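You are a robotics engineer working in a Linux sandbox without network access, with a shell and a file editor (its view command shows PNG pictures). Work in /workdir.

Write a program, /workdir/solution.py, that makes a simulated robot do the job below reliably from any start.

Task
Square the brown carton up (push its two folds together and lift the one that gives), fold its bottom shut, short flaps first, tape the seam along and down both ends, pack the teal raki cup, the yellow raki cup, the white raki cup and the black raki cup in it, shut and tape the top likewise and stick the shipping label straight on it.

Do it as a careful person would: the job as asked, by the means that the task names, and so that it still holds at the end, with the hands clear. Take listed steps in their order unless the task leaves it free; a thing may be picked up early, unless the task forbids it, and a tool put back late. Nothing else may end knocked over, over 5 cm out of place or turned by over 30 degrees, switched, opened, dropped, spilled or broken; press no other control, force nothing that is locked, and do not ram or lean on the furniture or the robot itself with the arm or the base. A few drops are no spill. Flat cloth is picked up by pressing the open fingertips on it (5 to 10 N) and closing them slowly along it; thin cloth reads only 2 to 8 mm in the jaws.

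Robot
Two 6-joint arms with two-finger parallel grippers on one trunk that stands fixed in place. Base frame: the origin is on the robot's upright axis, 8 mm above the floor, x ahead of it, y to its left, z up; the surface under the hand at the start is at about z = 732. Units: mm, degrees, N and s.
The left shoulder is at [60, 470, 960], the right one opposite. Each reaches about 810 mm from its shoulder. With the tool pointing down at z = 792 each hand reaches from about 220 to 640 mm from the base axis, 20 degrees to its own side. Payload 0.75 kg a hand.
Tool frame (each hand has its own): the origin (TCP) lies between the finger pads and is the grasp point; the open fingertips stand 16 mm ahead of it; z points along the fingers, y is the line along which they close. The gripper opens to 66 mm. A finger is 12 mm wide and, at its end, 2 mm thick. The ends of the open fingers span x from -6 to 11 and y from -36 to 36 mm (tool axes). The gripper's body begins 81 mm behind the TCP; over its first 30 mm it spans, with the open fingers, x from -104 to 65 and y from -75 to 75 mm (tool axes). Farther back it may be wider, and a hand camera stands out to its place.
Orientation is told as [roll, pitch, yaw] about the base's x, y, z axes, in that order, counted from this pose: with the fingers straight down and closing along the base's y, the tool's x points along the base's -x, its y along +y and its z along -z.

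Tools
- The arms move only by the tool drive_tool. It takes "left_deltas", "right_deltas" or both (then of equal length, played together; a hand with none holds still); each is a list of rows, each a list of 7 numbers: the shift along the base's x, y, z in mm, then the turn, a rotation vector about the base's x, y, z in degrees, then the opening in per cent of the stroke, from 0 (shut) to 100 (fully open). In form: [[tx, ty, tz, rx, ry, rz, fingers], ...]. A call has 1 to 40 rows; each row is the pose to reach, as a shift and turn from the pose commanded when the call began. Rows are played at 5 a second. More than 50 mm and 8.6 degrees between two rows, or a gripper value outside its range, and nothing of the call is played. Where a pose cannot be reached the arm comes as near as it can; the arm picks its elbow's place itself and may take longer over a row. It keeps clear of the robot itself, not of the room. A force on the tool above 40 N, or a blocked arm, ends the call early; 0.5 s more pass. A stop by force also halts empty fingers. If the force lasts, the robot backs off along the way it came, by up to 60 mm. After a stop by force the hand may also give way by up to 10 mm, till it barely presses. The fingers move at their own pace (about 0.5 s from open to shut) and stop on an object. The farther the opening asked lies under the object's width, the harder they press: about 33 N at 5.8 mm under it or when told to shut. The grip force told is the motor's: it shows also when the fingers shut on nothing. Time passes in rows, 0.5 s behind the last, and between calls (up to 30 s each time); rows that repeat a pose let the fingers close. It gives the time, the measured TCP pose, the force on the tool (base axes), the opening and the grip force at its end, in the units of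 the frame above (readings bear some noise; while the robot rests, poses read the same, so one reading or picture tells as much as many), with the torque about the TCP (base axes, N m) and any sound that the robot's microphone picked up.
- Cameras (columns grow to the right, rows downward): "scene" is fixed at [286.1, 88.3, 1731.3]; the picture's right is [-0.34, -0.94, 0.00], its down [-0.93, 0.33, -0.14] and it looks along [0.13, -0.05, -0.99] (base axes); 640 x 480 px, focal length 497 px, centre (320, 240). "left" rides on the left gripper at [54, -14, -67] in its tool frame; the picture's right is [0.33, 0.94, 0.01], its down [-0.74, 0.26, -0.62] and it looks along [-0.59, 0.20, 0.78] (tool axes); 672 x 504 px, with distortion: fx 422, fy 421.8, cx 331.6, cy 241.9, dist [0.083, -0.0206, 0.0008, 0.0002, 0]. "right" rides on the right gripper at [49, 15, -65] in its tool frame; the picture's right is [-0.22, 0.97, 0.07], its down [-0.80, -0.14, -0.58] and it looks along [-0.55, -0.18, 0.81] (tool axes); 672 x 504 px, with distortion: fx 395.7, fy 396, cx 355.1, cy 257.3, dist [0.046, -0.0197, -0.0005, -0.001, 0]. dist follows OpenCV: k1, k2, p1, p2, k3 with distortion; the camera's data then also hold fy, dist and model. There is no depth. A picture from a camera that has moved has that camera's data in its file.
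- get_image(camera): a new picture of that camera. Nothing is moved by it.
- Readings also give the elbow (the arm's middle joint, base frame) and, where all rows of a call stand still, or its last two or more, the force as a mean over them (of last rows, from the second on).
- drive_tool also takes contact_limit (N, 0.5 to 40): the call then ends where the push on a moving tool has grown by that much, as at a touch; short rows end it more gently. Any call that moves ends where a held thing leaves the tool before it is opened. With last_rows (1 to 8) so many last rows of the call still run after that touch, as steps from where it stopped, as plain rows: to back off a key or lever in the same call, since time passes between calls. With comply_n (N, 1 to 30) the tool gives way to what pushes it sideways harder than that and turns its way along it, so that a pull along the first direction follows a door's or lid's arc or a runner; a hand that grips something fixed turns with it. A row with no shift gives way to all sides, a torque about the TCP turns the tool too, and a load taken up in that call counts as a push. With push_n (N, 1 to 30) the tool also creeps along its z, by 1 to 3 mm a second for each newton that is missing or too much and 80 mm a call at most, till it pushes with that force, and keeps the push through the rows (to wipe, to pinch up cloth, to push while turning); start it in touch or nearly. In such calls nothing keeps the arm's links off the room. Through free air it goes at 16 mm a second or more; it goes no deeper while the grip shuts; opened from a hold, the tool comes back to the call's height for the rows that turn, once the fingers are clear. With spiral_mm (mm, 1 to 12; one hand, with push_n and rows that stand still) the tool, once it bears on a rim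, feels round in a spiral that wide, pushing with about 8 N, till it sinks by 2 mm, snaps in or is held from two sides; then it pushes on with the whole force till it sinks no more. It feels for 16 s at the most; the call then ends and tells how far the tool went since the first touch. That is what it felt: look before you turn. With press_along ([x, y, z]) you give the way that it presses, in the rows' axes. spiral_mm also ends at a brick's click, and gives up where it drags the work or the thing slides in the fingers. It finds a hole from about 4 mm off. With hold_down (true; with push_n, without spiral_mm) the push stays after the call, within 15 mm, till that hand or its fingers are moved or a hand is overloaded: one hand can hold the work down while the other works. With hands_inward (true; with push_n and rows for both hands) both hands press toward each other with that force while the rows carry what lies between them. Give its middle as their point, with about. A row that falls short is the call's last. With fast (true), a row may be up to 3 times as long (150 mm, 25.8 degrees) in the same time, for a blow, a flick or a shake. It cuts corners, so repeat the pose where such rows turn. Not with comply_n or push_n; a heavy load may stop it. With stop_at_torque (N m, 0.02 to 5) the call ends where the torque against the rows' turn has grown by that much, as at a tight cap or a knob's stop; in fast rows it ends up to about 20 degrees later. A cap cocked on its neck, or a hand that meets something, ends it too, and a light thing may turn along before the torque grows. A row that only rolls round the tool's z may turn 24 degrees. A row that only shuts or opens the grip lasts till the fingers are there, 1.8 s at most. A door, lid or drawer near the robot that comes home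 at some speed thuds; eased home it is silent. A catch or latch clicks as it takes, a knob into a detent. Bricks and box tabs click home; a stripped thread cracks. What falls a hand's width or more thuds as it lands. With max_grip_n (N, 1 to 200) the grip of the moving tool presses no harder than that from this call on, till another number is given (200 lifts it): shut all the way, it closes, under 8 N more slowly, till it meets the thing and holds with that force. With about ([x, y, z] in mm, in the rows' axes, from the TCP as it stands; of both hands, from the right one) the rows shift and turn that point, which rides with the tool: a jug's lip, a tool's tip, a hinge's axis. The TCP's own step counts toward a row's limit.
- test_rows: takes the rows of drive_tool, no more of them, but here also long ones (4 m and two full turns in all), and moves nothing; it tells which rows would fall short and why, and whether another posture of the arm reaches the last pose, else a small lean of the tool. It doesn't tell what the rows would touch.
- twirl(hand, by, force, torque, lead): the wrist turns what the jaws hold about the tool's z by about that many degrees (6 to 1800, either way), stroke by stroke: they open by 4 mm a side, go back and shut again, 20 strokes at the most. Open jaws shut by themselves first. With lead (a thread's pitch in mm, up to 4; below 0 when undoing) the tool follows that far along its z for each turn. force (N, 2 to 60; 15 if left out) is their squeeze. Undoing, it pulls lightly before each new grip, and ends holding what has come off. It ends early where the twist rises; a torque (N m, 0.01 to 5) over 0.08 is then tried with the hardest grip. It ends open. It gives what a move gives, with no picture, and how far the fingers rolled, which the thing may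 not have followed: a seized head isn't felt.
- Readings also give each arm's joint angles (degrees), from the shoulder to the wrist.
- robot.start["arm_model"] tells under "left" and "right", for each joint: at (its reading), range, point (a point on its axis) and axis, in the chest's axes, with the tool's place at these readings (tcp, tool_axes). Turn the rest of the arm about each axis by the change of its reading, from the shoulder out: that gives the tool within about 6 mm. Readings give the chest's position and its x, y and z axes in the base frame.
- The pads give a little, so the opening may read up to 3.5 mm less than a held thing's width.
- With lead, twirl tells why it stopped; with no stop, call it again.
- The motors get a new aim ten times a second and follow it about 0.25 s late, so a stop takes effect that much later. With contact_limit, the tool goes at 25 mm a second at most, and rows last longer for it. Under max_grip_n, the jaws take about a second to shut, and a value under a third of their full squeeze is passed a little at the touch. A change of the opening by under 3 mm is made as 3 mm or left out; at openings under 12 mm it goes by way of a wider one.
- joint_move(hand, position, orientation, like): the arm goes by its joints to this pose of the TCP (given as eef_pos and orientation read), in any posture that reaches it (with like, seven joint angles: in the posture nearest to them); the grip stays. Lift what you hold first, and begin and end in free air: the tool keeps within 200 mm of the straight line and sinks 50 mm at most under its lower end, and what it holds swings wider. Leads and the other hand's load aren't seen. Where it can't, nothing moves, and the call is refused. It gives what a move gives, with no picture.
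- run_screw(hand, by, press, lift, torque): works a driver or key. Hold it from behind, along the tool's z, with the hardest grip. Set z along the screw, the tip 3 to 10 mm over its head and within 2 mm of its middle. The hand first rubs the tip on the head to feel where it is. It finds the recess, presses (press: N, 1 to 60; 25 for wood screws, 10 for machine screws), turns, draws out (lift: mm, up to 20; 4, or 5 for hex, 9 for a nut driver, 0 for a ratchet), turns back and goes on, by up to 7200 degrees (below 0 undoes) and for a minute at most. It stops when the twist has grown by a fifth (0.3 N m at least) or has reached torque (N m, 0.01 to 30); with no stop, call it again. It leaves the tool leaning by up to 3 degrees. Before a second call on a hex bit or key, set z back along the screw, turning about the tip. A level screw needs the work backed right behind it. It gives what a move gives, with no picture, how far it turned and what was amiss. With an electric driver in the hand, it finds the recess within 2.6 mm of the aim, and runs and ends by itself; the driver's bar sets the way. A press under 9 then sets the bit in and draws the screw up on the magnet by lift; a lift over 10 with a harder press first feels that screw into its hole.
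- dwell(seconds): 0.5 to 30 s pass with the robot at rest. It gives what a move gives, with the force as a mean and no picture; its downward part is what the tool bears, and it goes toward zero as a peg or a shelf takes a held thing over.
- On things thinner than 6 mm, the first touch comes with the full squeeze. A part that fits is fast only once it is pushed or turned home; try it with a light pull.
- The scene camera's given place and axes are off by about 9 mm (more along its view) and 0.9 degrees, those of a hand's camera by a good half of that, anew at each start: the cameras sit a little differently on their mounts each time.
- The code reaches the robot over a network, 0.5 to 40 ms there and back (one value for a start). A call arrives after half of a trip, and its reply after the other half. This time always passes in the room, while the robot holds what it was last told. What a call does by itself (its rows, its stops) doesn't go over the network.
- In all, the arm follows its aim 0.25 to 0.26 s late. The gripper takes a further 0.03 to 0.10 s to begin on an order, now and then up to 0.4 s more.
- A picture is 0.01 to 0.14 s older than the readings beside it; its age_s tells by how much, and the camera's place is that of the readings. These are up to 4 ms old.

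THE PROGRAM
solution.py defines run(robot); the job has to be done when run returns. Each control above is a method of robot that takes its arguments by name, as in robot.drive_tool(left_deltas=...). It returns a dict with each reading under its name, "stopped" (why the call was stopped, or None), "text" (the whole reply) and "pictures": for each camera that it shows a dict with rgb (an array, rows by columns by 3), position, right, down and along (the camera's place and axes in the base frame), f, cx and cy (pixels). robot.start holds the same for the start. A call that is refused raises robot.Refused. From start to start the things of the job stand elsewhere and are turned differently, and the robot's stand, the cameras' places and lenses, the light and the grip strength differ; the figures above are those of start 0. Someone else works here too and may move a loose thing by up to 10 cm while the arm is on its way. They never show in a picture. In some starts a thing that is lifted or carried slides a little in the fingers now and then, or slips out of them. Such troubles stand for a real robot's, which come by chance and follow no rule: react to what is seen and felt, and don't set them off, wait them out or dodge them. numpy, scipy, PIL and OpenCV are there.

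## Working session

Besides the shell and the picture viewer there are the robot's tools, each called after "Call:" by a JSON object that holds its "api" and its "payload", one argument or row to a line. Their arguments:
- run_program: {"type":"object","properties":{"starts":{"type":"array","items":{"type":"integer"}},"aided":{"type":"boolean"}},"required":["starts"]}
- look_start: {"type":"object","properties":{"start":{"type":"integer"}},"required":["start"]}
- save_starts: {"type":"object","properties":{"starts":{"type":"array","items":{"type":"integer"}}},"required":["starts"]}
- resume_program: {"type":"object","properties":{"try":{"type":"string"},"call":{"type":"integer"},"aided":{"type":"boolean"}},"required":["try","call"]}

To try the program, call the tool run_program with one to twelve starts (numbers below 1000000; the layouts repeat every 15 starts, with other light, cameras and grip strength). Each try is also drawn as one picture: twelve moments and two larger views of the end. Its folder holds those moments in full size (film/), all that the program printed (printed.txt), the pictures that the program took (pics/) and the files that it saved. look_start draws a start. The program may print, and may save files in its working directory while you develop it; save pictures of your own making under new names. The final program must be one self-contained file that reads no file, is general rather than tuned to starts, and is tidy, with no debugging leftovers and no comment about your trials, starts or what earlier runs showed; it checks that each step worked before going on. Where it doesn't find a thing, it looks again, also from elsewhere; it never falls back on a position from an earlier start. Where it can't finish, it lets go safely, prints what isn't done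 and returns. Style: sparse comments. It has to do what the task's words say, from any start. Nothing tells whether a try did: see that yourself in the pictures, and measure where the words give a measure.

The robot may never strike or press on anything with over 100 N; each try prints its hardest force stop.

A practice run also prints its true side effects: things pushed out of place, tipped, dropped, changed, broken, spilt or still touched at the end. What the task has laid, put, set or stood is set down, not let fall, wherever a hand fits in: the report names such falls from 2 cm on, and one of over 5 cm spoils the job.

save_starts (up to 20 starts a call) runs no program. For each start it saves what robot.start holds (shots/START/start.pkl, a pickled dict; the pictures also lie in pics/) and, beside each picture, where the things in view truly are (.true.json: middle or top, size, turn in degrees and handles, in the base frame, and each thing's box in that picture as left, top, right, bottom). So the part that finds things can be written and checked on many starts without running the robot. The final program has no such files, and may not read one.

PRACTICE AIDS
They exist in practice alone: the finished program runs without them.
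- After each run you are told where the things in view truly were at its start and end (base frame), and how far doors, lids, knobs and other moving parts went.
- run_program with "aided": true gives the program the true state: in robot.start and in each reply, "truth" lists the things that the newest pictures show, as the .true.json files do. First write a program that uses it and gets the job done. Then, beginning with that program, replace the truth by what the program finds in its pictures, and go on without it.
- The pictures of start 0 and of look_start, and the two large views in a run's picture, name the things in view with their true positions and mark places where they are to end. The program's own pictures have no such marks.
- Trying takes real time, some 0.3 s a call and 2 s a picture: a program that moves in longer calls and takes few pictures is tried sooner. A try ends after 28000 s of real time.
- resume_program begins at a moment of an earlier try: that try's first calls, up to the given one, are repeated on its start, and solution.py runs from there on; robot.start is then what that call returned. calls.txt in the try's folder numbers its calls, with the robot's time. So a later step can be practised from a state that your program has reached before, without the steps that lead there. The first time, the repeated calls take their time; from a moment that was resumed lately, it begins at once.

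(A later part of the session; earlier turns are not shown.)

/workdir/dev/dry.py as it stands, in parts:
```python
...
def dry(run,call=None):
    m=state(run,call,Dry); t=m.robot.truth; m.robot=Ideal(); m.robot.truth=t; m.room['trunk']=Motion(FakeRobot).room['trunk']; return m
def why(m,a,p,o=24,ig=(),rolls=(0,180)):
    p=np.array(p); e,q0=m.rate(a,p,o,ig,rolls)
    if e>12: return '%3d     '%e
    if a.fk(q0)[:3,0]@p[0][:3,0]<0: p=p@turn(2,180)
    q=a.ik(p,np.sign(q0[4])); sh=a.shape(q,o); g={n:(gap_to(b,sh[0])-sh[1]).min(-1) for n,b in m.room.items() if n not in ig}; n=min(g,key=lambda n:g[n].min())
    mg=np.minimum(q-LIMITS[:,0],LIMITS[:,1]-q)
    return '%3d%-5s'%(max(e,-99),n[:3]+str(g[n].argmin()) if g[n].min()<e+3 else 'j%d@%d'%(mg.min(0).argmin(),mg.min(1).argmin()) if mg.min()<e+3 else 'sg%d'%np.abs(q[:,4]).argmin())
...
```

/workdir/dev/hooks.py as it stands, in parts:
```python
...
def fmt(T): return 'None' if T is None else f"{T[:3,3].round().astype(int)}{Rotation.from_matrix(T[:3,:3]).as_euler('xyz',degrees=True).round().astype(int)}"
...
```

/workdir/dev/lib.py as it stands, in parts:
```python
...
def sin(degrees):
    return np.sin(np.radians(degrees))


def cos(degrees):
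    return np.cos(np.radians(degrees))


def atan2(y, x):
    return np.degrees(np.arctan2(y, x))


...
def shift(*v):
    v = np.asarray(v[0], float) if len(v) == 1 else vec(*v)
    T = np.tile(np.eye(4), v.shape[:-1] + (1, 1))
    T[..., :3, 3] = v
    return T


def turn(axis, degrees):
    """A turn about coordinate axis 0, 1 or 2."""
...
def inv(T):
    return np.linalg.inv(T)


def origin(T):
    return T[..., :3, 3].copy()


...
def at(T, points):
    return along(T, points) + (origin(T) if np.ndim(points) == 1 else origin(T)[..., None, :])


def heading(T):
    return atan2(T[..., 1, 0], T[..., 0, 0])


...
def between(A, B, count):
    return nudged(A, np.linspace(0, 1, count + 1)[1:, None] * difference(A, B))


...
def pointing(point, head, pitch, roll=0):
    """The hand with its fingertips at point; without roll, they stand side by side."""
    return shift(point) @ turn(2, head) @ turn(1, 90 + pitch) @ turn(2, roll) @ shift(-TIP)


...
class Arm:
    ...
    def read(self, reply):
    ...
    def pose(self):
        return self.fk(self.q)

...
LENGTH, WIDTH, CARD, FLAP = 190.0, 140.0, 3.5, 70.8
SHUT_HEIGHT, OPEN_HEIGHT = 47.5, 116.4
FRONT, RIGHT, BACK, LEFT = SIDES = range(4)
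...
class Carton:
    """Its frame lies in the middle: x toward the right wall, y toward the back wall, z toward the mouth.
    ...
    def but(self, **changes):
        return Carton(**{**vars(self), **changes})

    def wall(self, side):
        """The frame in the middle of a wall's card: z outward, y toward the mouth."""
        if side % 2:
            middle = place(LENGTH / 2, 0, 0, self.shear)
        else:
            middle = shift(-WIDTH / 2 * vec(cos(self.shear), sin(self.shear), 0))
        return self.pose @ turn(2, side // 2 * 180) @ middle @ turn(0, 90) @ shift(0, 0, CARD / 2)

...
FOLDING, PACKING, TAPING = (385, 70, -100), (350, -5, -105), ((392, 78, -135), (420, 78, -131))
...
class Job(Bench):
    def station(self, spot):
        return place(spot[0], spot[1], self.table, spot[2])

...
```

```bash
cd /workdir && cat dev/hooks.py dev/build.py dev/o.sh dev/ed.py dev/data.py dev/dry.py; cat exp/all.py exp/x.py; ls dev
```

```text
# dev helpers, appended to the built program in experiments
import os, sys, json, pickle, time
np.set_printoptions(precision=1,suppress=True,linewidth=220)
MOTION=[]; STATE={}
_take=Motion.take
def _t(m,r): MOTION[:]=[m]; return _take(m,r)
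Motion.take=_t
class Spy:
    def __init__(s,robot):
        s.r=robot; s.start=robot.start; s.Refused=robot.Refused; s.n=0; s.truth={}; s.last=robot.start; s.note(robot.start); s.f=open('out.txt','w',buffering=1); s.k=0; s.name=None; s.stops=''
    def note(s,r):
        s.fresh={t['name'].replace('brown carton ',''):t for t in r.get('truth',[]) or []}; s.truth.update(s.fresh)
    def dump(s):
        if MOTION: os.makedirs('st',exist_ok=True); pickle.dump(({k:v for k,v in MOTION[-1].__dict__.items() if k not in('robot','left','right','arms','carton')},[a.__dict__ for a in MOTION[-1].arms],getattr(MOTION[-1],'carton',None) and vars(MOTION[-1].carton),STATE,s.n,s.truth),open(f'st/{s.n}.pkl','wb'))
    def log(s,*a): print(f'#{s.n}',*a,file=s.f)
    def __getattr__(s,name):
        fn=getattr(s.r,name)
        def call(**kw):
            s.dump(); s.n+=1; r=fn(**kw); s.note(r)
            if 'clock' in r: s.last=r
            ex=[l for l in r['text'].split('\n') if not l.startswith(('left_','right_','chest','clock','taken','stops so far')) and 'joints allow' not in l]
            if ex and name!='test_rows': s.log('>>',' | '.join(ex)[:230])
            if name=='get_image':
                c=r['pictures'][kw['camera']]; os.makedirs('my',exist_ok=True); nm=f"my/{s.n:03d}_{s.name or ''}{kw['camera'][0]}"; s.name=None
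                cv2.imwrite(nm+'.png',c['rgb'][:,:,::-1])
                d={k:(v.tolist() if isinstance(v,np.ndarray) else v) for k,v in c.items() if k!='rgb'}; d['camera']=kw['camera']
                d['state']={k:v for k,v in s.last.items() if k not in('pictures','text','truth','arm_model')}; d['truth']=s.fresh
                json.dump(d,open(nm+'.json','w'))
            return r
        return call
    def pic(s,cam,name=''):
        s.name=name+'_'; return s.get_image(camera=cam)
    def angles(s):
        g=lambda n:('%4.0f'%s.fresh[n]['now'] if n in s.fresh else '   ?')
        return 'wall'+g('right wall')+g('left wall')+g('back wall')+' bot LRFB'+''.join(g(k+' bottom flap') for k in('left','right','front','back'))+' top'+''.join(g(k+' top flap') for k in('left','right','front','back'))
    def box(s): return truth_box(s.fresh)
def truth_box(F):
    th=F['right wall']['now'] if 'right wall' in F else F['left wall']['now'] if 'left wall' in F else 180-F['back wall']['now'] if 'back wall' in F else 90
    c,n=np.cos(np.radians(th)),np.sin(np.radians(th)); d=np.array([c,0,n]); o=np.array([n,0,-c])*1.75
    A=np.array([-95,0,3.5]);B=np.array([95,0,3.5]); P=[];Q=[]
    M={('right wall','pivot'):B,('back wall','pivot'):B+140*d,('left wall','pivot'):A+140*d,('right wall','centre'):B+70*d+o,('left wall','centre'):A+70*d-o,('back wall','centre'):140*d+[0,0,5.25],('brown carton','centre'):[0,0,1.75]}
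    for e,sg in(('top',1),('bottom',-1)):
        v=np.array([0,sg,0.])
        M[f'front {e} flap','pivot']=45.7*v+[0,0,1.75]; M[f'back {e} flap','pivot']=45.7*v+140*d+[0,0,5.25]
        M[f'left {e} flap','pivot']=41.7*v+A+70*d-o; M[f'right {e} flap','pivot']=41.7*v+B+70*d+o
    for (k,f),p in M.items():
        if k in F: P.append(p);Q.append(F[k][f])
    if len(P)<3: return None,th
    P=np.array(P,float);Q=np.array(Q,float); R=Rotation.align_vectors(Q-Q.mean(0),P-P.mean(0))[0].as_matrix()
    T=np.eye(4);T[:3,:3]=R;T[:3,3]=Q.mean(0)-R@P.mean(0); return T,th
def fmt(T): return 'None' if T is None else f"{T[:3,3].round().astype(int)}{Rotation.from_matrix(T[:3,:3]).as_euler('xyz',degrees=True).round().astype(int)}"
def report(spy,m,tag,*arms):
    s=' '.join(f"{a.name[0].upper()} e{difference(a.target,a.pose)[:3].round().astype(int)} F{a.force.round().astype(int)} w{a.width:.0f}" for a in arms)
    spy.log(tag,spy.angles(),fmt(spy.box()[0]),s)
def rect(v,T,ra,rb,s=3,step=20,gam=1.):
    A,B=np.meshgrid(np.arange(ra[0],ra[1],1/s),np.arange(rb[1],rb[0],-1/s))
    im=v.sample(at(T,np.stack([A,B,0*A],-1)),v.rgb)[:,:,::-1]; im=(255*(im/255.)**gam).astype(np.uint8).copy(); ov=im.copy()
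    for x in range(int(np.ceil(ra[0]/step))*step,ra[1],step):
        k=int((x-ra[0])*s); cv2.line(ov,(k,0),(k,9999),(0,255,0)); [cv2.putText(i,str(x),(k+2,12),0,.4,(255,0,0)) for i in(ov,im)]
    for y in range(int(np.ceil(rb[0]/step))*step,rb[1],step):
        k=int((rb[1]-y)*s); cv2.line(ov,(0,k),(9999,k),(0,255,0)); [cv2.putText(i,str(y),(2,k-2),0,.4,(255,0,0)) for i in(ov,im)]
    return cv2.addWeighted(im,.7,ov,.3,0)

NAMES=['front','right','back','left']
def true_carton(F,top=False):
    T,th=truth_box(F)
    if T is None: return None
    P=T@shift(70*cos(th),0,3.5+70*sin(th))@turn(0,90)
    g=lambda s,e:F.get(f'{NAMES[s]} {e} flap',{}).get('now',0)
    if top: return Carton(P@turn(0,180),180-th,[g(s,'top') for s in(2,1,0,3)],True)
    return Carton(P,th,[g(s,'bottom') for s in range(4)])
_st=pickle.load(open('/workdir/shots/7/start.pkl','rb'))
def loadview(png,arms):
    d=json.load(open(png[:-4]+'.json')); d['rgb']=cv2.imread(png)[:,:,::-1].copy(); cam=d['camera']
    for a in arms.values(): a.read(d['state'])
    v=View(d,arms[cam],arms['left' if cam=='right' else 'right']); v.truth=d.get('truth'); v.name=os.path.basename(png)[:-4]; v.state=d.get('state'); return v
def newarms(): return {n:Arm(n,_st) for n in('left','right')}
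MOUNT={n:Arm(n,_st).mount for n in('left','right')}
def restore(robot,name,call,cls=None):
    spy=Spy(robot); job,arms,c,extra,spy.n,spy.truth=pickle.load(open(f'/workdir/runs/{name}/st/{call}.pkl','rb')); STATE.update(extra)
    first=robot.start; spy.start=_st; m=(cls or Job)(spy); spy.start=first; m.__dict__.update(job); m.carton=c and Carton(**c); MOTION[:]=[m]
    for a,d in zip(m.arms,arms): a.__dict__.update(d)
    return spy,m
def draw(v,lines,col=(0,255,0),im=None,k=1):
    if im is None: im=cv2.resize(v.rgb[:,:,::-1],None,fx=k,fy=k,interpolation=cv2.INTER_CUBIC)
    k=len(im)/len(v.rgb)
    for l in lines: cv2.polylines(im,[np.int32(((v.project(l)+.5)*k-.5)*16)],False,col,1,cv2.LINE_AA,4)
    return im
def wire(boxes): return [at(p,np.array([[-1,-1,0],[1,-1,0],[1,1,0],[-1,1,0],[-1,-1,0]])*h) for p,h in boxes]
def true_pose(T,name):
    t=T.get({'gun':'red tape gun','label':'shipping label'}.get(name,name+' raki cup'))
    if not t: return None
    if name=='gun': return place(*t['centre'],t['yaw'])@shift(-92.7,-17.6,0)
    if name=='label': return place(*t['centre'],wrap(t['yaw']+90,180))
    return shift(*t['centre'][:2],t['foot_top_z'][0])
def gauge(m):
    if 'g' not in STATE:
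        c=true_carton(m.robot.truth); STATE['g']=m.carton.pose@inv(c.pose) if c else np.eye(4)
        STATE['g']=shift(origin(m.carton.pose)-origin(c.pose)) if c else np.eye(4)
    return STATE['g']
def off(m,name,pose):
    t=true_pose(m.robot.truth,name)
    return None if t is None or pose is None else difference(gauge(m)@t,pose)[[0,1,2,5]]
def coff(m,c):
    t=true_carton(m.robot.fresh,STATE.get('top',False))
    return t and f"off{difference(gauge(m)@t.pose,c.pose)} true {t.shear:.0f} {t.folds}"
def rep(m,tag,*arms): report(m.robot,m,tag,*(arms or m.arms))
def guarded(spy,m,steps):
    import traceback
    try:
        for name,step in steps:
            spy.log('=====',name,'t',spy.last['clock']); step()
    except Failed as e: spy.log('FAILED',e,[f.name+str(f.lineno) for f in traceback.extract_tb(e.__traceback__)][1:]); spy.pic('scene','fail')
    spy.log('END t',spy.last['clock'],'cpu',round(time.process_time())); spy.dump()
def auto(robot,*points):
    "restores whichever of the points this try was resumed from"
    def miss(p):
        arms=pickle.load(open(f'/workdir/runs/{p[0]}/st/{p[1]}.pkl','rb'))[1]
        return sum(norm(origin(a['told'])-robot.start[a['name']+'_eef_pos']) for a in arms)
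    return restore(robot,*min(points,key=miss))
def true_grip(m,T=None):
    g=(T or m.robot.truth)['red tape gun']; P=inv(m.left.pose)@STATE['g']; h=at(P,g['handles'][0]); c=at(P,g['centre'])
    T=shift(h); T[:3,:3]=Rotation.align_vectors([c-h,np.cross(c-h,-Y)],[[92.7,17.6,0],Z],weights=[np.inf,1])[0].as_matrix(); return inv(T)
def gfmt(G): return f"x{G[0,3]:.0f} y{G[1,3]:.0f} z{G[2,3]:.0f} p{atan2(-G[2,2],G[0,2]):.1f}"
def rollerlog(m,tag,seen):
    spy,L=m.robot,m.left; c=true_carton(spy.fresh,STATE.get('top',False))
    if c is None or 'red tape gun' not in spy.fresh: return spy.log(tag,'F',L.force.round(),'w',L.width)
    c.pose=STATE['g']@c.pose; G=inv(seam_of(c))@L.pose@inv(true_grip(m))
    spy.log(tag,seen.round(),'true',at(G,ROLLER).round(),f'lean{-atan2(G[0,0],-G[2,0]):.0f}','F',L.force.round(),np.r_[origin(c.pose)[:2],heading(c.pose),c.shear,c.folds[::2].min()].round())
import sys,glob
parts=[''.join(l for l in open(f) if len(sys.argv)>1 or '# DEV' not in l).strip('\n') for f in sorted(glob.glob('/workdir/src/*.py'))]
if len(sys.argv)>1: parts+=[open('/workdir/dev/hooks.py').read()]+[open(f).read() for f in sys.argv[1:]]
open('/workdir/solution.py','w').write('\n\n\n'.join(parts)+'\n')
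open('/workdir/dev/lib.py','w').write('\n\n\n'.join([open(f).read() for f in sorted(glob.glob('/workdir/src/*.py'))]+[open('/workdir/dev/hooks.py').read()]))
#!/bin/bash
# usage: o.sh run_glob [from-section] : compact log
for d in /workdir/runs/$1; do echo "--- $(basename $d)"; sed -n "/===== ${2:-}/,\$p" $d/out.txt | sed -E 's/ +/ /g; s/\[ /[/g; s/ \]/]/g; s/ (bot LRFB|top)( (-?[01]|\?)){4}( |$)/ /g; s/ top( (-?[01]|\?)){4} / /; s/np.float64//g; s/\.( |\])/\1/g; s/\.0 / /g' | sed -E '/>> heard:[^|]*$/{s/#[0-9]+ >> heard: /(/;s/$/)/;N;s/\n/ /}'; grep -A30 Traceback $d/printed.txt | tail -6; done
def sub(p,*pairs):
    p='/workdir/'+p; s=open(p).read()
    for a,b in pairs:
        assert a in s,(p,a); s=s.replace(a,b)
    open(p,'w').write(s)
def cut(p,start,end,new=''):
    p='/workdir/'+p; s=open(p).read(); i=s.index(start); j=s.index(end,i+1) if end else len(s)
    open(p,'w').write(s[:i]+new+s[j:])
import sys,time,glob; sys.path.insert(0,'/workdir/dev')
from lib import *
from mont import mont
import lib; sys.modules['__main__'].Arm=Arm
def data(s):
    arms,V,P,e,T=pickle.load(open(f'/workdir/dev/ck/cal{s}.pkl','rb'))
    for f in sorted(glob.glob(f'/workdir/shots/{s}/pics/*.true.json')):
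        for t in json.load(open(f))['things']: T.setdefault(t['name'].replace('brown carton ',''),t)
    for v in V: v.develop()
    return arms,V,P,e,T
def truez(T): return truth_box(T)[0][2,3]
def show(ims,cols,scale=1.,names=None,to='a'): mont(ims,f'/workdir/view/{to}.png',cols,scale,names or [str(k) for k in range(len(ims))])
class FakeRobot:
    start=pickle.load(open('/workdir/shots/7/start.pkl','rb')); Refused=KeyboardInterrupt; truth={}
    def log(s,*a): print(*a)
def state(run,call=None,cls=None):
    "the job as it was after that call, without a robot"
    run=glob.glob(f'/workdir/runs/{run}')[0]; calls=sorted(int(f[:-4]) for f in os.listdir(run+'/st')); call=calls[-1] if call is None else max(c for c in calls if c<=call)
    job,arms,c,extra,n,truth=pickle.load(open(f'{run}/st/{call}.pkl','rb')); r=FakeRobot(); r.truth=truth
    m=(cls or getattr(lib,'Job',Bench))(r); m.__dict__.update(job); m.carton=c and Carton(**c); lib.STATE.clear(); lib.STATE.update(extra); m.dir=run
    for a,d in zip(m.arms,arms): a.__dict__.update(d)
    return m
def views(m,lo=0,hi=9999): return [loadview(f,{a.name:a for a in m.arms}) for f in sorted(glob.glob(m.dir+'/my/*.png'),key=lambda f:int(os.path.basename(f).split('_')[0])) if lo<=int(os.path.basename(f).split('_')[0])<=hi]
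def unwrap(m,V,s=2.6):
    "top with both end walls folded out, each from its best view"
    S=seam_of(m.carton); out=[]
    for T,ra in((S@shift(-98.5,0,0)@turn(1,-90),(-90,0)),(S,(-112,112)),(S@shift(98.5,0,0)@turn(1,90),(0,90))):
        mid=at(T,[np.mean(ra),0,0]); v=max(V,key=lambda v:unit(origin(v.pose)-mid)@T[:3,2]); out+=[rect(v,T,ra,(-45,45),s,gam=.8)]; out+=[out[-1][:,:4]*0]
    return np.hstack(out)
# offline: the job's planning with a robot that follows exactly and things that stay put
exec(open('/workdir/dev/data.py').read())
class Ideal(FakeRobot):
    fresh={}
    def box(s): return np.eye(4),0
    def log(s,*a): pass
    def __getattr__(s,n): return lambda **k:dict(stopped=None,text='')
class Dry(Job):
    def take(m,r): return r
    def play(m,paths,**k):
        Job.play(m,paths,**k)
        for a in m.arms: a.q=a.goal; a.width=a.opening or (22 if sys._getframe(2).f_code.co_name=='take_gun' or a.load else 4)
    def picture(m,a): return None
    def spot(m,*a): return True
    def see_carton(m,guesses,shear=0,folds=0,arms=None):
        for a in arms or m.arms: m.face(a,origin(guesses[0].pose),vec(0,-330*a.sign,280))
        m.put_carton(guesses[0])
    def crack(m,base,h):
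        m.move(m.left.to(left_fold(base)),m.right.to(right_fold(base,2))); return 0
    def close_in(m,plan,arms,**k): return plan(m.carton)
    def choose(m,a,options,o,ig=(),rolls=(0,180)):
        try: k,q=Job.choose(m,a,options,o,ig,rolls)
        except Failed: print('  NO',a.name,{k:why(m,a,p,o,ig,rolls) for k,p in list(options.items())[:8]}); raise
        w=why(m,a,options[k],o,ig,rolls)
        if int(w[:3])<8: print('  tight',a.name,sys._getframe(2).f_code.co_name,k,w)
        return k,q
lib.rep=lambda *a:0
def dry(run,call=None):
    m=state(run,call,Dry); t=m.robot.truth; m.robot=Ideal(); m.robot.truth=t; m.room['trunk']=Motion(FakeRobot).room['trunk']; return m
def why(m,a,p,o=24,ig=(),rolls=(0,180)):
    p=np.array(p); e,q0=m.rate(a,p,o,ig,rolls)
    if e>12: return '%3d     '%e
    if a.fk(q0)[:3,0]@p[0][:3,0]<0: p=p@turn(2,180)
    q=a.ik(p,np.sign(q0[4])); sh=a.shape(q,o); g={n:(gap_to(b,sh[0])-sh[1]).min(-1) for n,b in m.room.items() if n not in ig}; n=min(g,key=lambda n:g[n].min())
    mg=np.minimum(q-LIMITS[:,0],LIMITS[:,1]-q)
    return '%3d%-5s'%(max(e,-99),n[:3]+str(g[n].argmin()) if g[n].min()<e+3 else 'j%d@%d'%(mg.min(0).argmin(),mg.min(1).argmin()) if mg.min()<e+3 else 'sg%d'%np.abs(q[:,4]).argmin())
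def dry_layout(s):
    f=f'/workdir/dev/ck/d{s}.pkl'
    if not os.path.exists(f):
        arms,V,P,e,T=data(s); pickle.dump((find_leaflet(P),T,bare_table(V,MAP+truez(T)*Z)),open(f,'wb'))
    lf,T,bare=pickle.load(open(f,'rb')); m=Dry(Ideal()); m.table=truez(T); m.put_table(m.table,lf,300); m.put_carton(true_carton(T))
    for a in m.arms: a.goal=a.q=REST; a.anchored=True
    for n in('gun','label')+CUPS: m.put(n,true_pose(T,n))
    m.bare=ndimage.binary_closing(bare|(gap_to(m.obstacles(("table","leaflet","trunk","label")),MAP+(m.table+5)*Z)<25),iterations=4); return m
def guarded(spy,m,steps):
    import traceback
    try:
        for name,step in steps:
            spy.log('=====',name,'t',spy.last['clock']); step()
    except Failed as e: spy.log('FAILED',e,[f.name+str(f.lineno) for f in traceback.extract_tb(e.__traceback__)][1:]); spy.pic('scene','fail')
    spy.log('END t',spy.last['clock'],'cpu',round(time.process_time())); spy.dump()
def run(robot):
    spy=Spy(robot); m=Job(spy)
    guarded(spy,m,[('survey',m.survey),('room',m.make_room),('square',m.square),('stand',lambda:m.stand_up(FOLDING))])
def run(robot):
    spy,m=auto(robot,('082_start1',292))
    guarded(spy,m,[('tape',m.tape)])
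__pycache__
base0.py
build.py
cal.pkl
cam.py
ck
data.py
design.py
dry.py
ed.py
errs.py
ex.py
fitarm.py
fitarm2.py
fitflat.py
fitlag.py
grav.py
grid.py
hooks.py
kin.py
lag.py
last.sh
layouts.py
lib.py
mont.py
o.sh
plan_view.py
tcal.py
tfind.py
truths.py
why.py
world.py
```

```bash
cd /workdir && cat exp/flip.py exp/flip2.py exp/cup.py exp/label.py exp/label2.py; dev/o.sh '084_*' tape | tail -12; ls runs/084_start1 runs/084_start1/film; cat runs/084_start1/printed.txt | tail -20
```

```text
def run(robot):
    spy,m,e=restore(robot,'049_start7',182); L,R=m.arms; c=true_carton(spy.fresh); zt=749.7
    mid,hm=(405,60),-115; Ps=[]
    for k in np.linspace(0,1,21):
        a=180*np.clip((k-.15)/.7,0,1); xy=[np.interp(k,[0,.15,.85,.95],[p,q,q,r]) for p,q,r in zip(origin(c.pose),mid,(380,0))]
        yaw=np.interp(k,[0,.15,.85,.95],[heading(c.pose),hm,hm,-90]); z=np.interp(k,[0,.15,.85,.95,1],[99,155,155,85,64])+zt
        Ps.append(shift(*xy,z)@turn(2,yaw)@turn(0,-90+a)@shift(0,-17,0))
    A=lambda P,g=0:clasp(P,c,L,90,g,(17,0),35,15,-1); B=lambda P,g=0:clasp(P,c,R,113,g,(17,0),23,-15,1)
    ra,rb=rate(L,[A(Ps[0],20)]+[A(P) for P in Ps]),rate(R,[B(Ps[0],20)]+[B(P) for P in Ps]); spy.log(ra,rb)
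    m.move(L,shift(0,30,100)@L.target); m.move(R,shift(-30,-120,60)@R.target)
    m.play({L:m.sweep(L,L.ik(shift(0,0,100)@A(Ps[0],30),ra[3]),60),R:m.sweep(R,R.ik(shift(0,0,100)@B(Ps[0],30),rb[3]),60)})
    m.play({L:m.sweep(L,ra[3],step=3),R:m.sweep(R,rb[3],step=3)})
    both(m,A(Ps[0]),B(Ps[0]),4); report(spy,m,'touch',L,R)
    for k,P in enumerate(Ps):
        both(m,A(P),B(P),12 if 0<k<20 else 3,P[:3,0]*6,-P[:3,0]*6)
        if k%2==0: report(spy,m,f'k{k}',L,R)
    both(m,A(P,20),B(P,20),4); report(spy,m,'off',L,R); both(m,shift(0,0,150)@A(P,50),shift(0,0,150)@B(P,50),20)
    spy.pic('scene'); spy.dump()
def run(robot):
    spy,m,e=restore(robot,'050_start7',199); L,R=m.arms; c=Carton(shift(423,95,866)@turn(2,-130)@turn(0,-90),92.5); zt=749.7
    mid,hm=(405,60),-115
    def PP(k):
        a=180*np.clip((k-.15)/.7,0,1); xy=[np.interp(k,[0,.15,.85,.95],[p,q,q,r]) for p,q,r in zip(origin(c.pose),mid,(380,0))]
        yaw=np.interp(k,[0,.15,.85,.95],[heading(c.pose),hm,hm,-90]); z=np.interp(k,[0,.15,.85,.95,1],[99,155,155,85,64])+zt
        return shift(*xy,z)@turn(2,yaw)@turn(0,-90+a)@shift(0,-17,0)
    A=lambda P,g=0:clasp(P,c,L,90,g,(17,0),35,15,-1); B=lambda P,g=0:clasp(P,c,R,113,g,(17,0),23,-15,1)
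    for k,y in ((10,0),(12,0),(13,0),(14,0),(14.3,0),(14.6,0),(15,0),(16,0),(17,0),(18,0),(19,0),(20,0)):
        P=shift(0,y,0)@PP(k/20); both(m,A(P),B(P),12 if k<20 else 3,P[:3,0]*10,-P[:3,0]*10)
        t=true_carton(spy.fresh); spy.log(k,y,*[at(inv(t.pose)@a.pose,[[1.5,31,16],[1.5,-31,16]]).round().ravel() for a in m.arms],L.force,R.force,spy.angles()[-16:])
        if t.pose[2,3]<835 and k<18: break
    if k==20: both(m,A(P,20),B(P,20),4); report(spy,m,'off',L,R); both(m,shift(0,0,150)@A(P,50),shift(0,0,150)@B(P,50),20)
    spy.pic('scene'); spy.dump()
def run(robot):
    spy,m,e=restore(robot,'053_start7',209); L,R=m.arms; zt=749.7; c=true_carton(spy.fresh); u=c.pose[:3,0]
    for a in m.arms: a.goal=a.q
    both(m,shift(-u*50)@L.target,shift(u*50)@R.target,5); c=true_carton(spy.fresh); report(spy,m,'free')
    P0=c.pose.copy(); P1=shift(370,-40,zt+47.5)@turn(2,-90)@turn(0,90)
    A=lambda P,g=0:clasp(P,c,L,90,g,(24,0),37,15,-1); B=lambda P,g=0:clasp(P,c,R,90,g,(24,0),37,-15,1)
    both(m,A(P0,25),B(P0,25)); both(m,A(P0),B(P0),4)
    for P in (P0,shift(0,0,5)@P0,shift(0,0,5)@P1,P1): both(m,A(P),B(P),8,P[:3,0]*5,-P[:3,0]*5); report(spy,m,'carry',L,R)
    both(m,A(P,20),B(P,20),4); both(m,shift(0,0,150)@A(P,80),shift(0,0,150)@B(P,50),20); report(spy,m,'placed'); spy.log('PLACED')
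    c=true_carton(spy.fresh); u=c.pose[:3,0]; w=c.pose[:3,2]; floor=origin(c.pose)-40.5*Z
    m.play({L:m.sweep(L,lookq(L,vec(400,170,1080),floor+60*Z),66)})
    for name,su,sw in (('white',-1,1),('black',1,1),('teal',-1,-1),('yellow',1,-1)):
        name+=' raki cup'; p=vec(*spy.truth[name]['centre'][:2],zt)
        def G(p,h=0,t=12): return frame(p-su*u*19.5+Z*(49+h),-Z*cos(t)+sw*w*sin(t),-sw*w)@shift(-1.5,0,0)
        def log(tag): t=spy.fresh.get(name); report(spy,m,tag,R); spy.log('   ',t and (at(inv(R.pose),t['centre']).round(),at(inv(c.pose),t['centre']).round(),t['tilt']),R.q.round())
        m.play({R:m.sweep(R,R.ik(G(p,190)),30)}); m.move(R,G(p,40)); m.move(R,G(p),5); log('down'); m.grip(R,0,max_grip_n=15); log('grip')
        m.move(R,G(p,30),5); m.move(R,G(p,185,0)); log('up'); g=floor+su*u*34+sw*w*30
        m.move(R,[G(g,175,4-4*sw),G(g,110,7-3*sw)],15); m.move(R,G(g,60),8); log('in'); m.move(R,G(g,25),4); log('in2'); m.move(R,G(g,1),3); log('set'); spy.pic('left')
        m.grip(R,22); m.move(R,G(g,60),6); m.move(R,[G(g,110,7-3*sw),G(g,150,4-4*sw)],15); log('out')
    spy.pic('left'); spy.pic('scene'); spy.dump()
def run(robot):
    spy,m,e=restore(robot,'049_start7',182); L,R=m.arms; zt=749.7; c=true_carton(spy.fresh)
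    m.move(L,shift(0,30,100)@L.target); m.move(R,shift(-30,-120,60)@R.target)
    B=shift(570,-307,825)@turn(2,-26); d=B[:3,0]
    m.move(R,shift(0,0,100)@R.target)
    G=lambda s,h=0,p=20:aim(at(B,[s,0,h]),-26,p,ROLL)
    def log(tag): t=spy.fresh.get('shipping label'); spy.log(tag,t and (at(inv(R.pose),t['centre']).round(),t['centre'],t['yaw'],t['tilt'],t['foot_top_z']),'e',difference(R.target,R.pose)[:3].round(),R.force,R.width,R.q.round())
    ROLL=90; r=rate(R,[G(-80,60),G(-80),G(-39),G(-60,80),G(-130,120)],True)
    m.play({R:m.sweep(R,r[3],24)}); m.move(R,G(-80)); spy.pic('right','before'); m.move(R,G(-39),5); log('at'); m.grip(R,0,max_grip_n=200); log('grip'); spy.pic('right','grip')
    for s,h in ((-45,3),(-60,10),(-90,25),(-130,50),(-130,120)):
        m.move(R,G(s,h),5); log(f's{s}')
        if s in(-60,-130): spy.pic('right',f's{s}')
    spy.dump()
def run(robot):
    spy,m,e=restore(robot,'057_start7',199); L,R=m.arms; zt=749.7
    B=shift(423,95,zt+164)@turn(2,50)@shift(0,-15,0)
    G=lambda s,h=0,p=20:aim(at(B,[s,0,h]),50,p,90)
    H=lambda s,l,h:aim(at(B,[s,l,h+4]),-45,50)
    def log(tag): t=spy.fresh.get('shipping label'); spy.log(tag,t and (at(inv(B),t['centre']).round(),t['yaw'],t['tilt'],t['foot_top_z']),fmt(spy.box()[0]),*[(difference(a.target,a.pose)[:3].round(),a.force.round(),a.width) for a in m.arms])
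    m.move(R,shift(0,0,70)@R.target); m.play({R:m.sweep(R,R.ik(G(-39,100,10),R.goal),step=4)}); spy.log(R.q); log('over')
    for s,h,p in ((-37,45,5),(-37,35,5),(-38,28,8),(-39,20,13),(-40,12,20),(-41,5,27)):
        m.move(R,G(s,h,p),4); log(f'h{h}')
    spy.pic('right','laid')
    m.play({L:m.sweep(L,L.ik(H(25,0,50)),0)}); m.move(L,H(25,0,10),8); spy.pic('left','laid'); m.move(L,H(25,0,0),3,push=[0,0,-5]); log('press')
    m.move(R,G(-41,9,27),2,opening=8); m.grip(R,8); log('open'); spy.pic('left','open')
    for s in (-50,-60,-80):
        m.move(R,G(s,9,27),3); log(f's{s}')
    m.move(R,G(-120,60,27)); spy.pic('left','free'); m.move(L,H(25,0,15),5); log('Lup')
    for s,l in ((0,0),(-40,0)):
        m.move(L,H(s,l,15),8); m.move(L,H(s,l,0),3,push=[0,0,-5]); m.move(L,H(s,l,15),5); log('dab')
    m.move(L,H(0,40,70)); spy.pic('left','done'); spy.pic('right','done'); spy.dump()
(rip) #350 110 -5 66 [112 -1 -8] true [113 -2 -15] lean63 F [7 3 -4] [383 95 -137 90 90]
#351 110 -20 66 [110 -1 -24] true [111 -5 -31] lean63 F [4 4 -3] [383 95 -137 90 90]
(rip) #352 110 -35 66 [110 -1 -39] true [111 -3 -47] lean63 F [3 5 -2] [383 95 -137 90 90]
#353 110 -36 60 [109 -0 -38] true [113 -4 -46] lean57 F [6 2 -4] [383 95 -137 90 90]
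#354 110 -36 55 [108 -0 -39] true [112 -3 -46] lean52 F [5 2 -5] [383 95 -137 90 90]
#355 110 -36 50 [107 -0 -38] true [111 -3 -44] lean47 F [5 2 -5] [383 95 -137 90 90]
#356 110 -36 45 [106 0 -38] true [113 -3 -44] lean42 F [6 1 -4] [383 95 -137 90 90]
(snap) #357 110 -36 40 [108 -0 -37] true [116 -3 -44] lean36 F [5 2 -4] [383 95 -137 90 90]
#358 170 60 30 [172 -0 59] true [177 -3 55] lean27 F [0 -0 -6] [383 95 -137 90 90]
#359 taped wall 90 90 90 bot LRFB 90 90 90 90 [329 145 851][-90 0 -137] R e[0 -1 0] F[0 0 -1] w0
#379 carton [382 94 849][0 0 -137] 91 [84 92 92 89] 0.93 off[-0.4 -0.5 -0.1 0 0 -0.1] true 90 [90.3 89.9 90.3 89.9]
#379 END t 906.2 cpu 11
runs/084_start1:
calls.txt
film
film.png
my
out.txt
pics
printed.txt
solution.py
st

runs/084_start1/film:
00_697s.png
01_697s.png
02_735s.png
03_735s.png
04_775s.png
05_775s.png
06_821s.png
07_821s.png
08_868s.png
09_868s.png
10_906s.png
11_906s.png
```

View /workdir/start0/pics/000_scene.png

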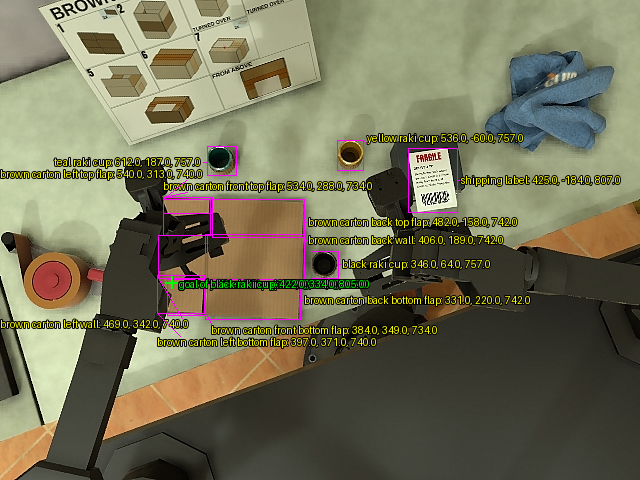

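```bash
cd /workdir && grep -n -A8 "def clasp" old/src/*.py | head -20; cat > /tmp/t1.py <<'EOF'
exec(open('/workdir/dev/dry.py').read())
m=dry('084_*')
print({k:fmt(v) for k,v in m.things.items()}, m.table)
c=Carton(m.carton.pose@turn(0,180),90,sealed=True)
def cl(carton,side,around,slant,roll,gap=0):
    p=carton.wall(side)@pointing([0,10,CARD/2+gap+(6*sin(slant) if not roll else 0)],around,90-slant,roll)
    return p@shift(0,11*np.sign(roll),0)
for name,A,B,a0,a1 in (('q1',(382,94,-137),(390,50,-105),180,90),('q2',(390,50,-105),PACKING,90,0),('q1b',(382,94,-137),(380,50,-105),180,270),('q2b',(380,50,-105),PACKING,270,360),('carry',PACKING,FOLDING,0,0)):
    ang=np.linspace(a0,a1,7)
    spots=np.concatenate([[m.station(A)],between(m.station(A),m.station(B),6)])
    h=np.maximum(47.5*cos(ang),-OPEN_HEIGHT*cos(ang))+73.5*abs(sin(ang))
    way=spots@shift(0,0,h+np.r_[0,[10]*5,0])@turn(0,ang)
    for arm,side in zip(m.arms,(LEFT,RIGHT)):
      up=at(inv(c.but(pose=way[3]).wall(side)),origin(way[3])+Z*1e5); mid=atan2(-up[1],-up[0])
      for roll,slants,op in ((0,(30,40,50),60),(90,(45,55,65),22)):
        for sl in slants:
            print(name,arm.name[0],roll,sl,' '.join(why(m,arm,cl(c.but(pose=way),side,mid+d,sl,roll),op,('carton','arm')) for d in (-40,-25,-12,0,12,25,40)))
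EOF
python3 dev/build.py exp/x.py; python3 /tmp/t1.py
```

```text
{'gun': '[342 456 762][ 0  0 19]', 'label': '[ 586 -143  808][  0   0 -24]', 'teal': '[ 438 -162  733][0 0 0]', 'yellow': '[ 380 -240  734][0 0 0]', 'white': '[ 317 -170  733][0 0 0]', 'black': '[ 480 -240  734][0 0 0]'} 733.066690055124
q1 l 0 30  14       15       15       15       12        7j1@6   -1tab6 
q1 l 0 40  15       15       15       15        9j1@6    2j1@6   -4j1@6 
q1 l 0 50  15       15       15       14        6j1@6   -3j1@6  -16j1@6 
q1 l 90 45  15       15       15       15        7tab6   -5j4@6   -7tab6 
q1 l 90 55  15       15       15       13        4j1@6   -6tab6  -21tab6 
q1 l 90 65  13       15       15        9j1@6   -1j1@6  -16j1@6  -20tab6 
q1 r 0 30 -14yel6   -8tru0  -22tru0  -20tru0  -20tru0  -27tru0  -44tru0 
q1 r 0 40 -19tea6   -7tea6    0tru0    0tru0  -20tru0  -21tru0  -43tru0 
q1 r 0 50 -19tea6  -10tea6  -12tea6  -17tru0  -22tru0  -18tru0  -17tru0 
q1 r 90 45 -77sg1   -80sg2   -62sg3   -75sg3   -99sg4   -17sg4   -34tru0 
q1 r 90 55  -7bla6   -7tea6   -6tea6   -4tru0  -12tru0  -17tru0  -32tru0 
q1 r 90 65 -20lab6   -2tea6    3tea6    5tru0   -4tru0  -15tru0   -1tru1 
q2 l 0 30  -1tab0    9tab6   15       15        7tab6   -5tab6  -17tab6 
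q2 l 0 40   0tab0   15       15       14        8j1@6    0tab6   -6tab6 
q2 l 0 50   1tab0   15       15       12        4j1@6   -5j4@6  -20j1@6 
q2 l 90 45   6tab0   13       15       13        6j1@6    0tab6   -8tab6 
q2 l 90 55   7tab0    8j5@0   15       11j1@6    0tab6   -8tab6  -22tab6 
q2 l 90 65  -4tab0   -6tab0    4sg2     7j1@6   -5j1@6  -17tab6  -22tab6 
q2 r 0 30 -33yel6  -22yel6  -10whi6   -9whi0  -13tru0  -35tru0  -43tru0 
q2 r 0 40 -38yel6  -16yel6   -2whi6   -2yel6   -3tru0  -31tru0  -66tru0 
q2 r 0 50 -28yel6   -7yel6   -7tea6   -7sg2    -2sg3     0tru0  -64tru0 
q2 r 90 45 -23yel6  -16whi6  -25tru0  -13yel6   -3whi6   -4tru2  -67tru0 
q2 r 90 55 -20yel6  -27sg0    -5tru0   -6tru0  -15tru1  -39sg4   -61tru0 
q2 r 90 65 -22bla6   -5whi6  -15tea6   -4tea6    9whi6  -21tru0  -63tru0 
q1b l 0 30  -1tab6    0j1@0  -11j1@0  -12j1@0  -13j1@0  -15j1@0  -17j1@0 
q1b l 0 40   0tab6    2j1@0   -8j1@0  -10j1@0  -15j4@0  -20j4@0  -24j4@0 
q1b l 0 50   1tab6    5j1@0   -6j1@0  -11j4@0  -18j4@0  -24j4@0  -30j4@0 
q1b l 90 45   6tab6    3j1@0   -8j1@0  -10j4@0  -16j4@0  -22j4@0  -27j4@0 
q1b l 90 55   7tab6    6j1@0   -6j1@0  -12j4@0  -19j4@0  -26j4@0  -33j4@0 
q1b l 90 65   8tab6   -2j4@0   -5j4@0  -13j4@0  -21j4@0  -30j4@0  -38j4@0 
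q1b r 0 30  -2whi6   -5whi6   -8whi6  -10whi6  -11whi6  -26tru6  -43tru0 
q1b r 0 40  15        9whi6    3sg4     0whi6   -2tru6  -31tru6  -57tru6 
q1b r 0 50   9sg6   -11sg6     0sg5     5sg3     4tru6   -1tru6  -64tru6 
q1b r 90 45  11sg6    -4tru6   -2tru6  -99sg3   -88sg1     0tru6  -61tru6 
q1b r 90 55   6sg6    -4sg6     0j5@6    0j5@6    2j5@6  -24tru6  -65tru6 
q1b r 90 65  15       13       15       15       12      -21tru6  -63tru6 
q2b l 0 30 -17tab6   -5tab6    7tab6   13       10tab6    5j1@0   -2tab0 
q2b l 0 40 -15tab6    0tab6   15       13        7j1@0    0j1@0   -7j1@0 
q2b l 0 50 -14tab6    3tab6   15       11j1@0    3j1@0   -7j1@0  -21j1@0 
q2b l 90 45  -1tab6   10tab6   15       13        6tab0   -1tab0  -10tab0 
q2b l 90 55  -3tab6   -2j5@0    2j3@6   10j1@0    1j1@0  -13tab0  -21tab0 
q2b l 90 65  -1tru6    0tab6    1sg4    -3j4@0   -9j1@0  -16j1@0  -20tab0 
q2b r 0 30  -4tea0  -19tea0  -15whi0  -18tru6  -36tru6  -57tru6  -69sg1  
q2b r 0 40 -21tea0  -14tea0  -13tea0   -7tru6  -28tru6  -51tru6  -67tru6 
q2b r 0 50 -19tea0  -21tea0  -13tea0   -9tru6   -1tru6  -10tru6   -2tru6 
q2b r 90 45 -10bla0  -34tru6  -55tru6  -52sg4   -50tru5  -50tru6   -3tru6 
q2b r 90 55 -13sg6    -6tru6  -38tru6  -99sg4   -54sg3   -16tru5  -11tru6 
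q2b r 90 65 -24lab0   -7tea0   -1tea0    0tru6  -17tru6  -37tru6  -70tru6 
carry l 0 30  15       15       15       15       15       15       12     
carry l 0 40  15       15       15       15       15       15       15     
carry l 0 50  15       15       15       15       15       15       15     
carry l 90 45  15       15       15       15       15       15       15     
carry l 90 55  15       15       15       15       15       15       14     
carry l 90 65   9sg1     7sg0    15       15       15       15       11j1@0 
carry r 0 30 -11tea5   -3yel0   -4whi2   -7whi2   -9whi2  -12whi2   -2whi6 
carry r 0 40  -5tea5    4whi0    8whi0    7whi6    5whi6    2whi6   -1whi3 
carry r 0 50   6tea4   12       12       12        5sg5     5tru0   -2tru0 
carry r 90 45  -7whi0    0whi0   -2whi0   -2whi0   -2whi0   -3whi0   -5whi0 
carry r 90 55   1whi0    2whi0    3whi0    4whi0   -1tru0    1whi0    1whi0 
carry r 90 65   6whi0    9whi0   10whi0   11whi0    5sg0     9whi0    2tru0 
```

```bash
cd /workdir && cat > /tmp/t1.py <<'EOF'
exec(open('/workdir/dev/dry.py').read())
m=dry('084_*')
c=Carton(m.carton.pose@turn(0,180),90,sealed=True)
def piv(carton,askew,pitch,roll,z=15):
    return pointing(at(carton.wall(RIGHT),[0,z,5]),heading(carton.pose)+180+askew,pitch,roll)
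for name,A,B,a0,a1 in (('q1',(382,94,-137),(390,50,-105),180,90),('q2',(390,50,-105),PACKING,90,0),('carry',PACKING,FOLDING,0,0)):
    ang=np.linspace(a0,a1,7)
    spots=np.concatenate([[m.station(A)],between(m.station(A),m.station(B),6)])
    h=np.maximum(47.5*cos(ang),-OPEN_HEIGHT*cos(ang))+73.5*abs(sin(ang))
    way=spots@shift(0,0,h+np.r_[0,[10]*5,0])@turn(0,ang)
    for roll in (0,90):
        for p in (20,30,40,50):
            print(name,roll,p,' '.join(why(m,m.right,piv(c.but(pose=way),d,p,roll),0,('carton','arm')) for d in (-30,-15,0,15,30,45)))
EOF
python3 /tmp/t1.py
```

```text
q1 0 20 -16tru0  -10tru0  -11whi6  -16whi6    3whi6    8tea6 
q1 0 30 -17tru0  -11tru0    1tru0    1whi6   12       14     
q1 0 40  -6tru0   -4tru0    0sg3     0sg1     8sg0    15     
q1 0 50   5sg6   -10sg6     6sg4     6sg0     8sg0    15     
q1 90 20 -19tru0  -15whi6  -20whi6  -20whi6    3sg1    -8tea6 
q1 90 30 -22tru0  -15tru0   -1whi6   -1whi6   11tea6    0tea6 
q1 90 40  -9tru0   -8tru0    0tru0    0sg1     9sg0    15     
q1 90 50   3sg6   -17sg6     6sg4     5sg0     8sg0    15     
q2 0 20 -21tru6   -6tru6   -2whi0  -16whi0   -7sg0     0yel6 
q2 0 30   0tru6    9tru6    0whi6    0whi6    0whi6    0yel6 
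q2 0 40   6tru6    9sg2    12       12       12       13     
q2 0 50   5sg4     0sg0    12       15       15       15     
q2 90 20 -22tru6  -15whi0  -20whi0  -20whi0   -3yel6   -8tea0 
q2 90 30   5tru6   -1whi0   -1whi0   -1whi0   -5yel6   -4yel6 
q2 90 40  14       11j3@6   14       14        9yel6    9yel6 
q2 90 50   2sg4     0sg0    12       15       15       15     
carry 0 20 -21tru0   -7whi4   -2whi2  -17whi3  -11whi1   -8tea5 
carry 0 30   0tru0    1whi4   -1whi0    0whi0    0whi0    0tea6 
carry 0 40   6tru0   12       12       12       12       13     
carry 0 50   0sg6     3sg3    14       15       15       15     
carry 90 20 -22tru0  -21whi4  -21whi2  -20whi2  -10tea5  -17tea3 
carry 90 30  -1whi4   -6whi6   -6whi6   -2whi3   -6yel0   -5yel0 
carry 90 40  12        9whi6    9whi6   14        9yel0    9yel0 
carry 90 50  -1sg6     3sg3    15       15       15       15     
```

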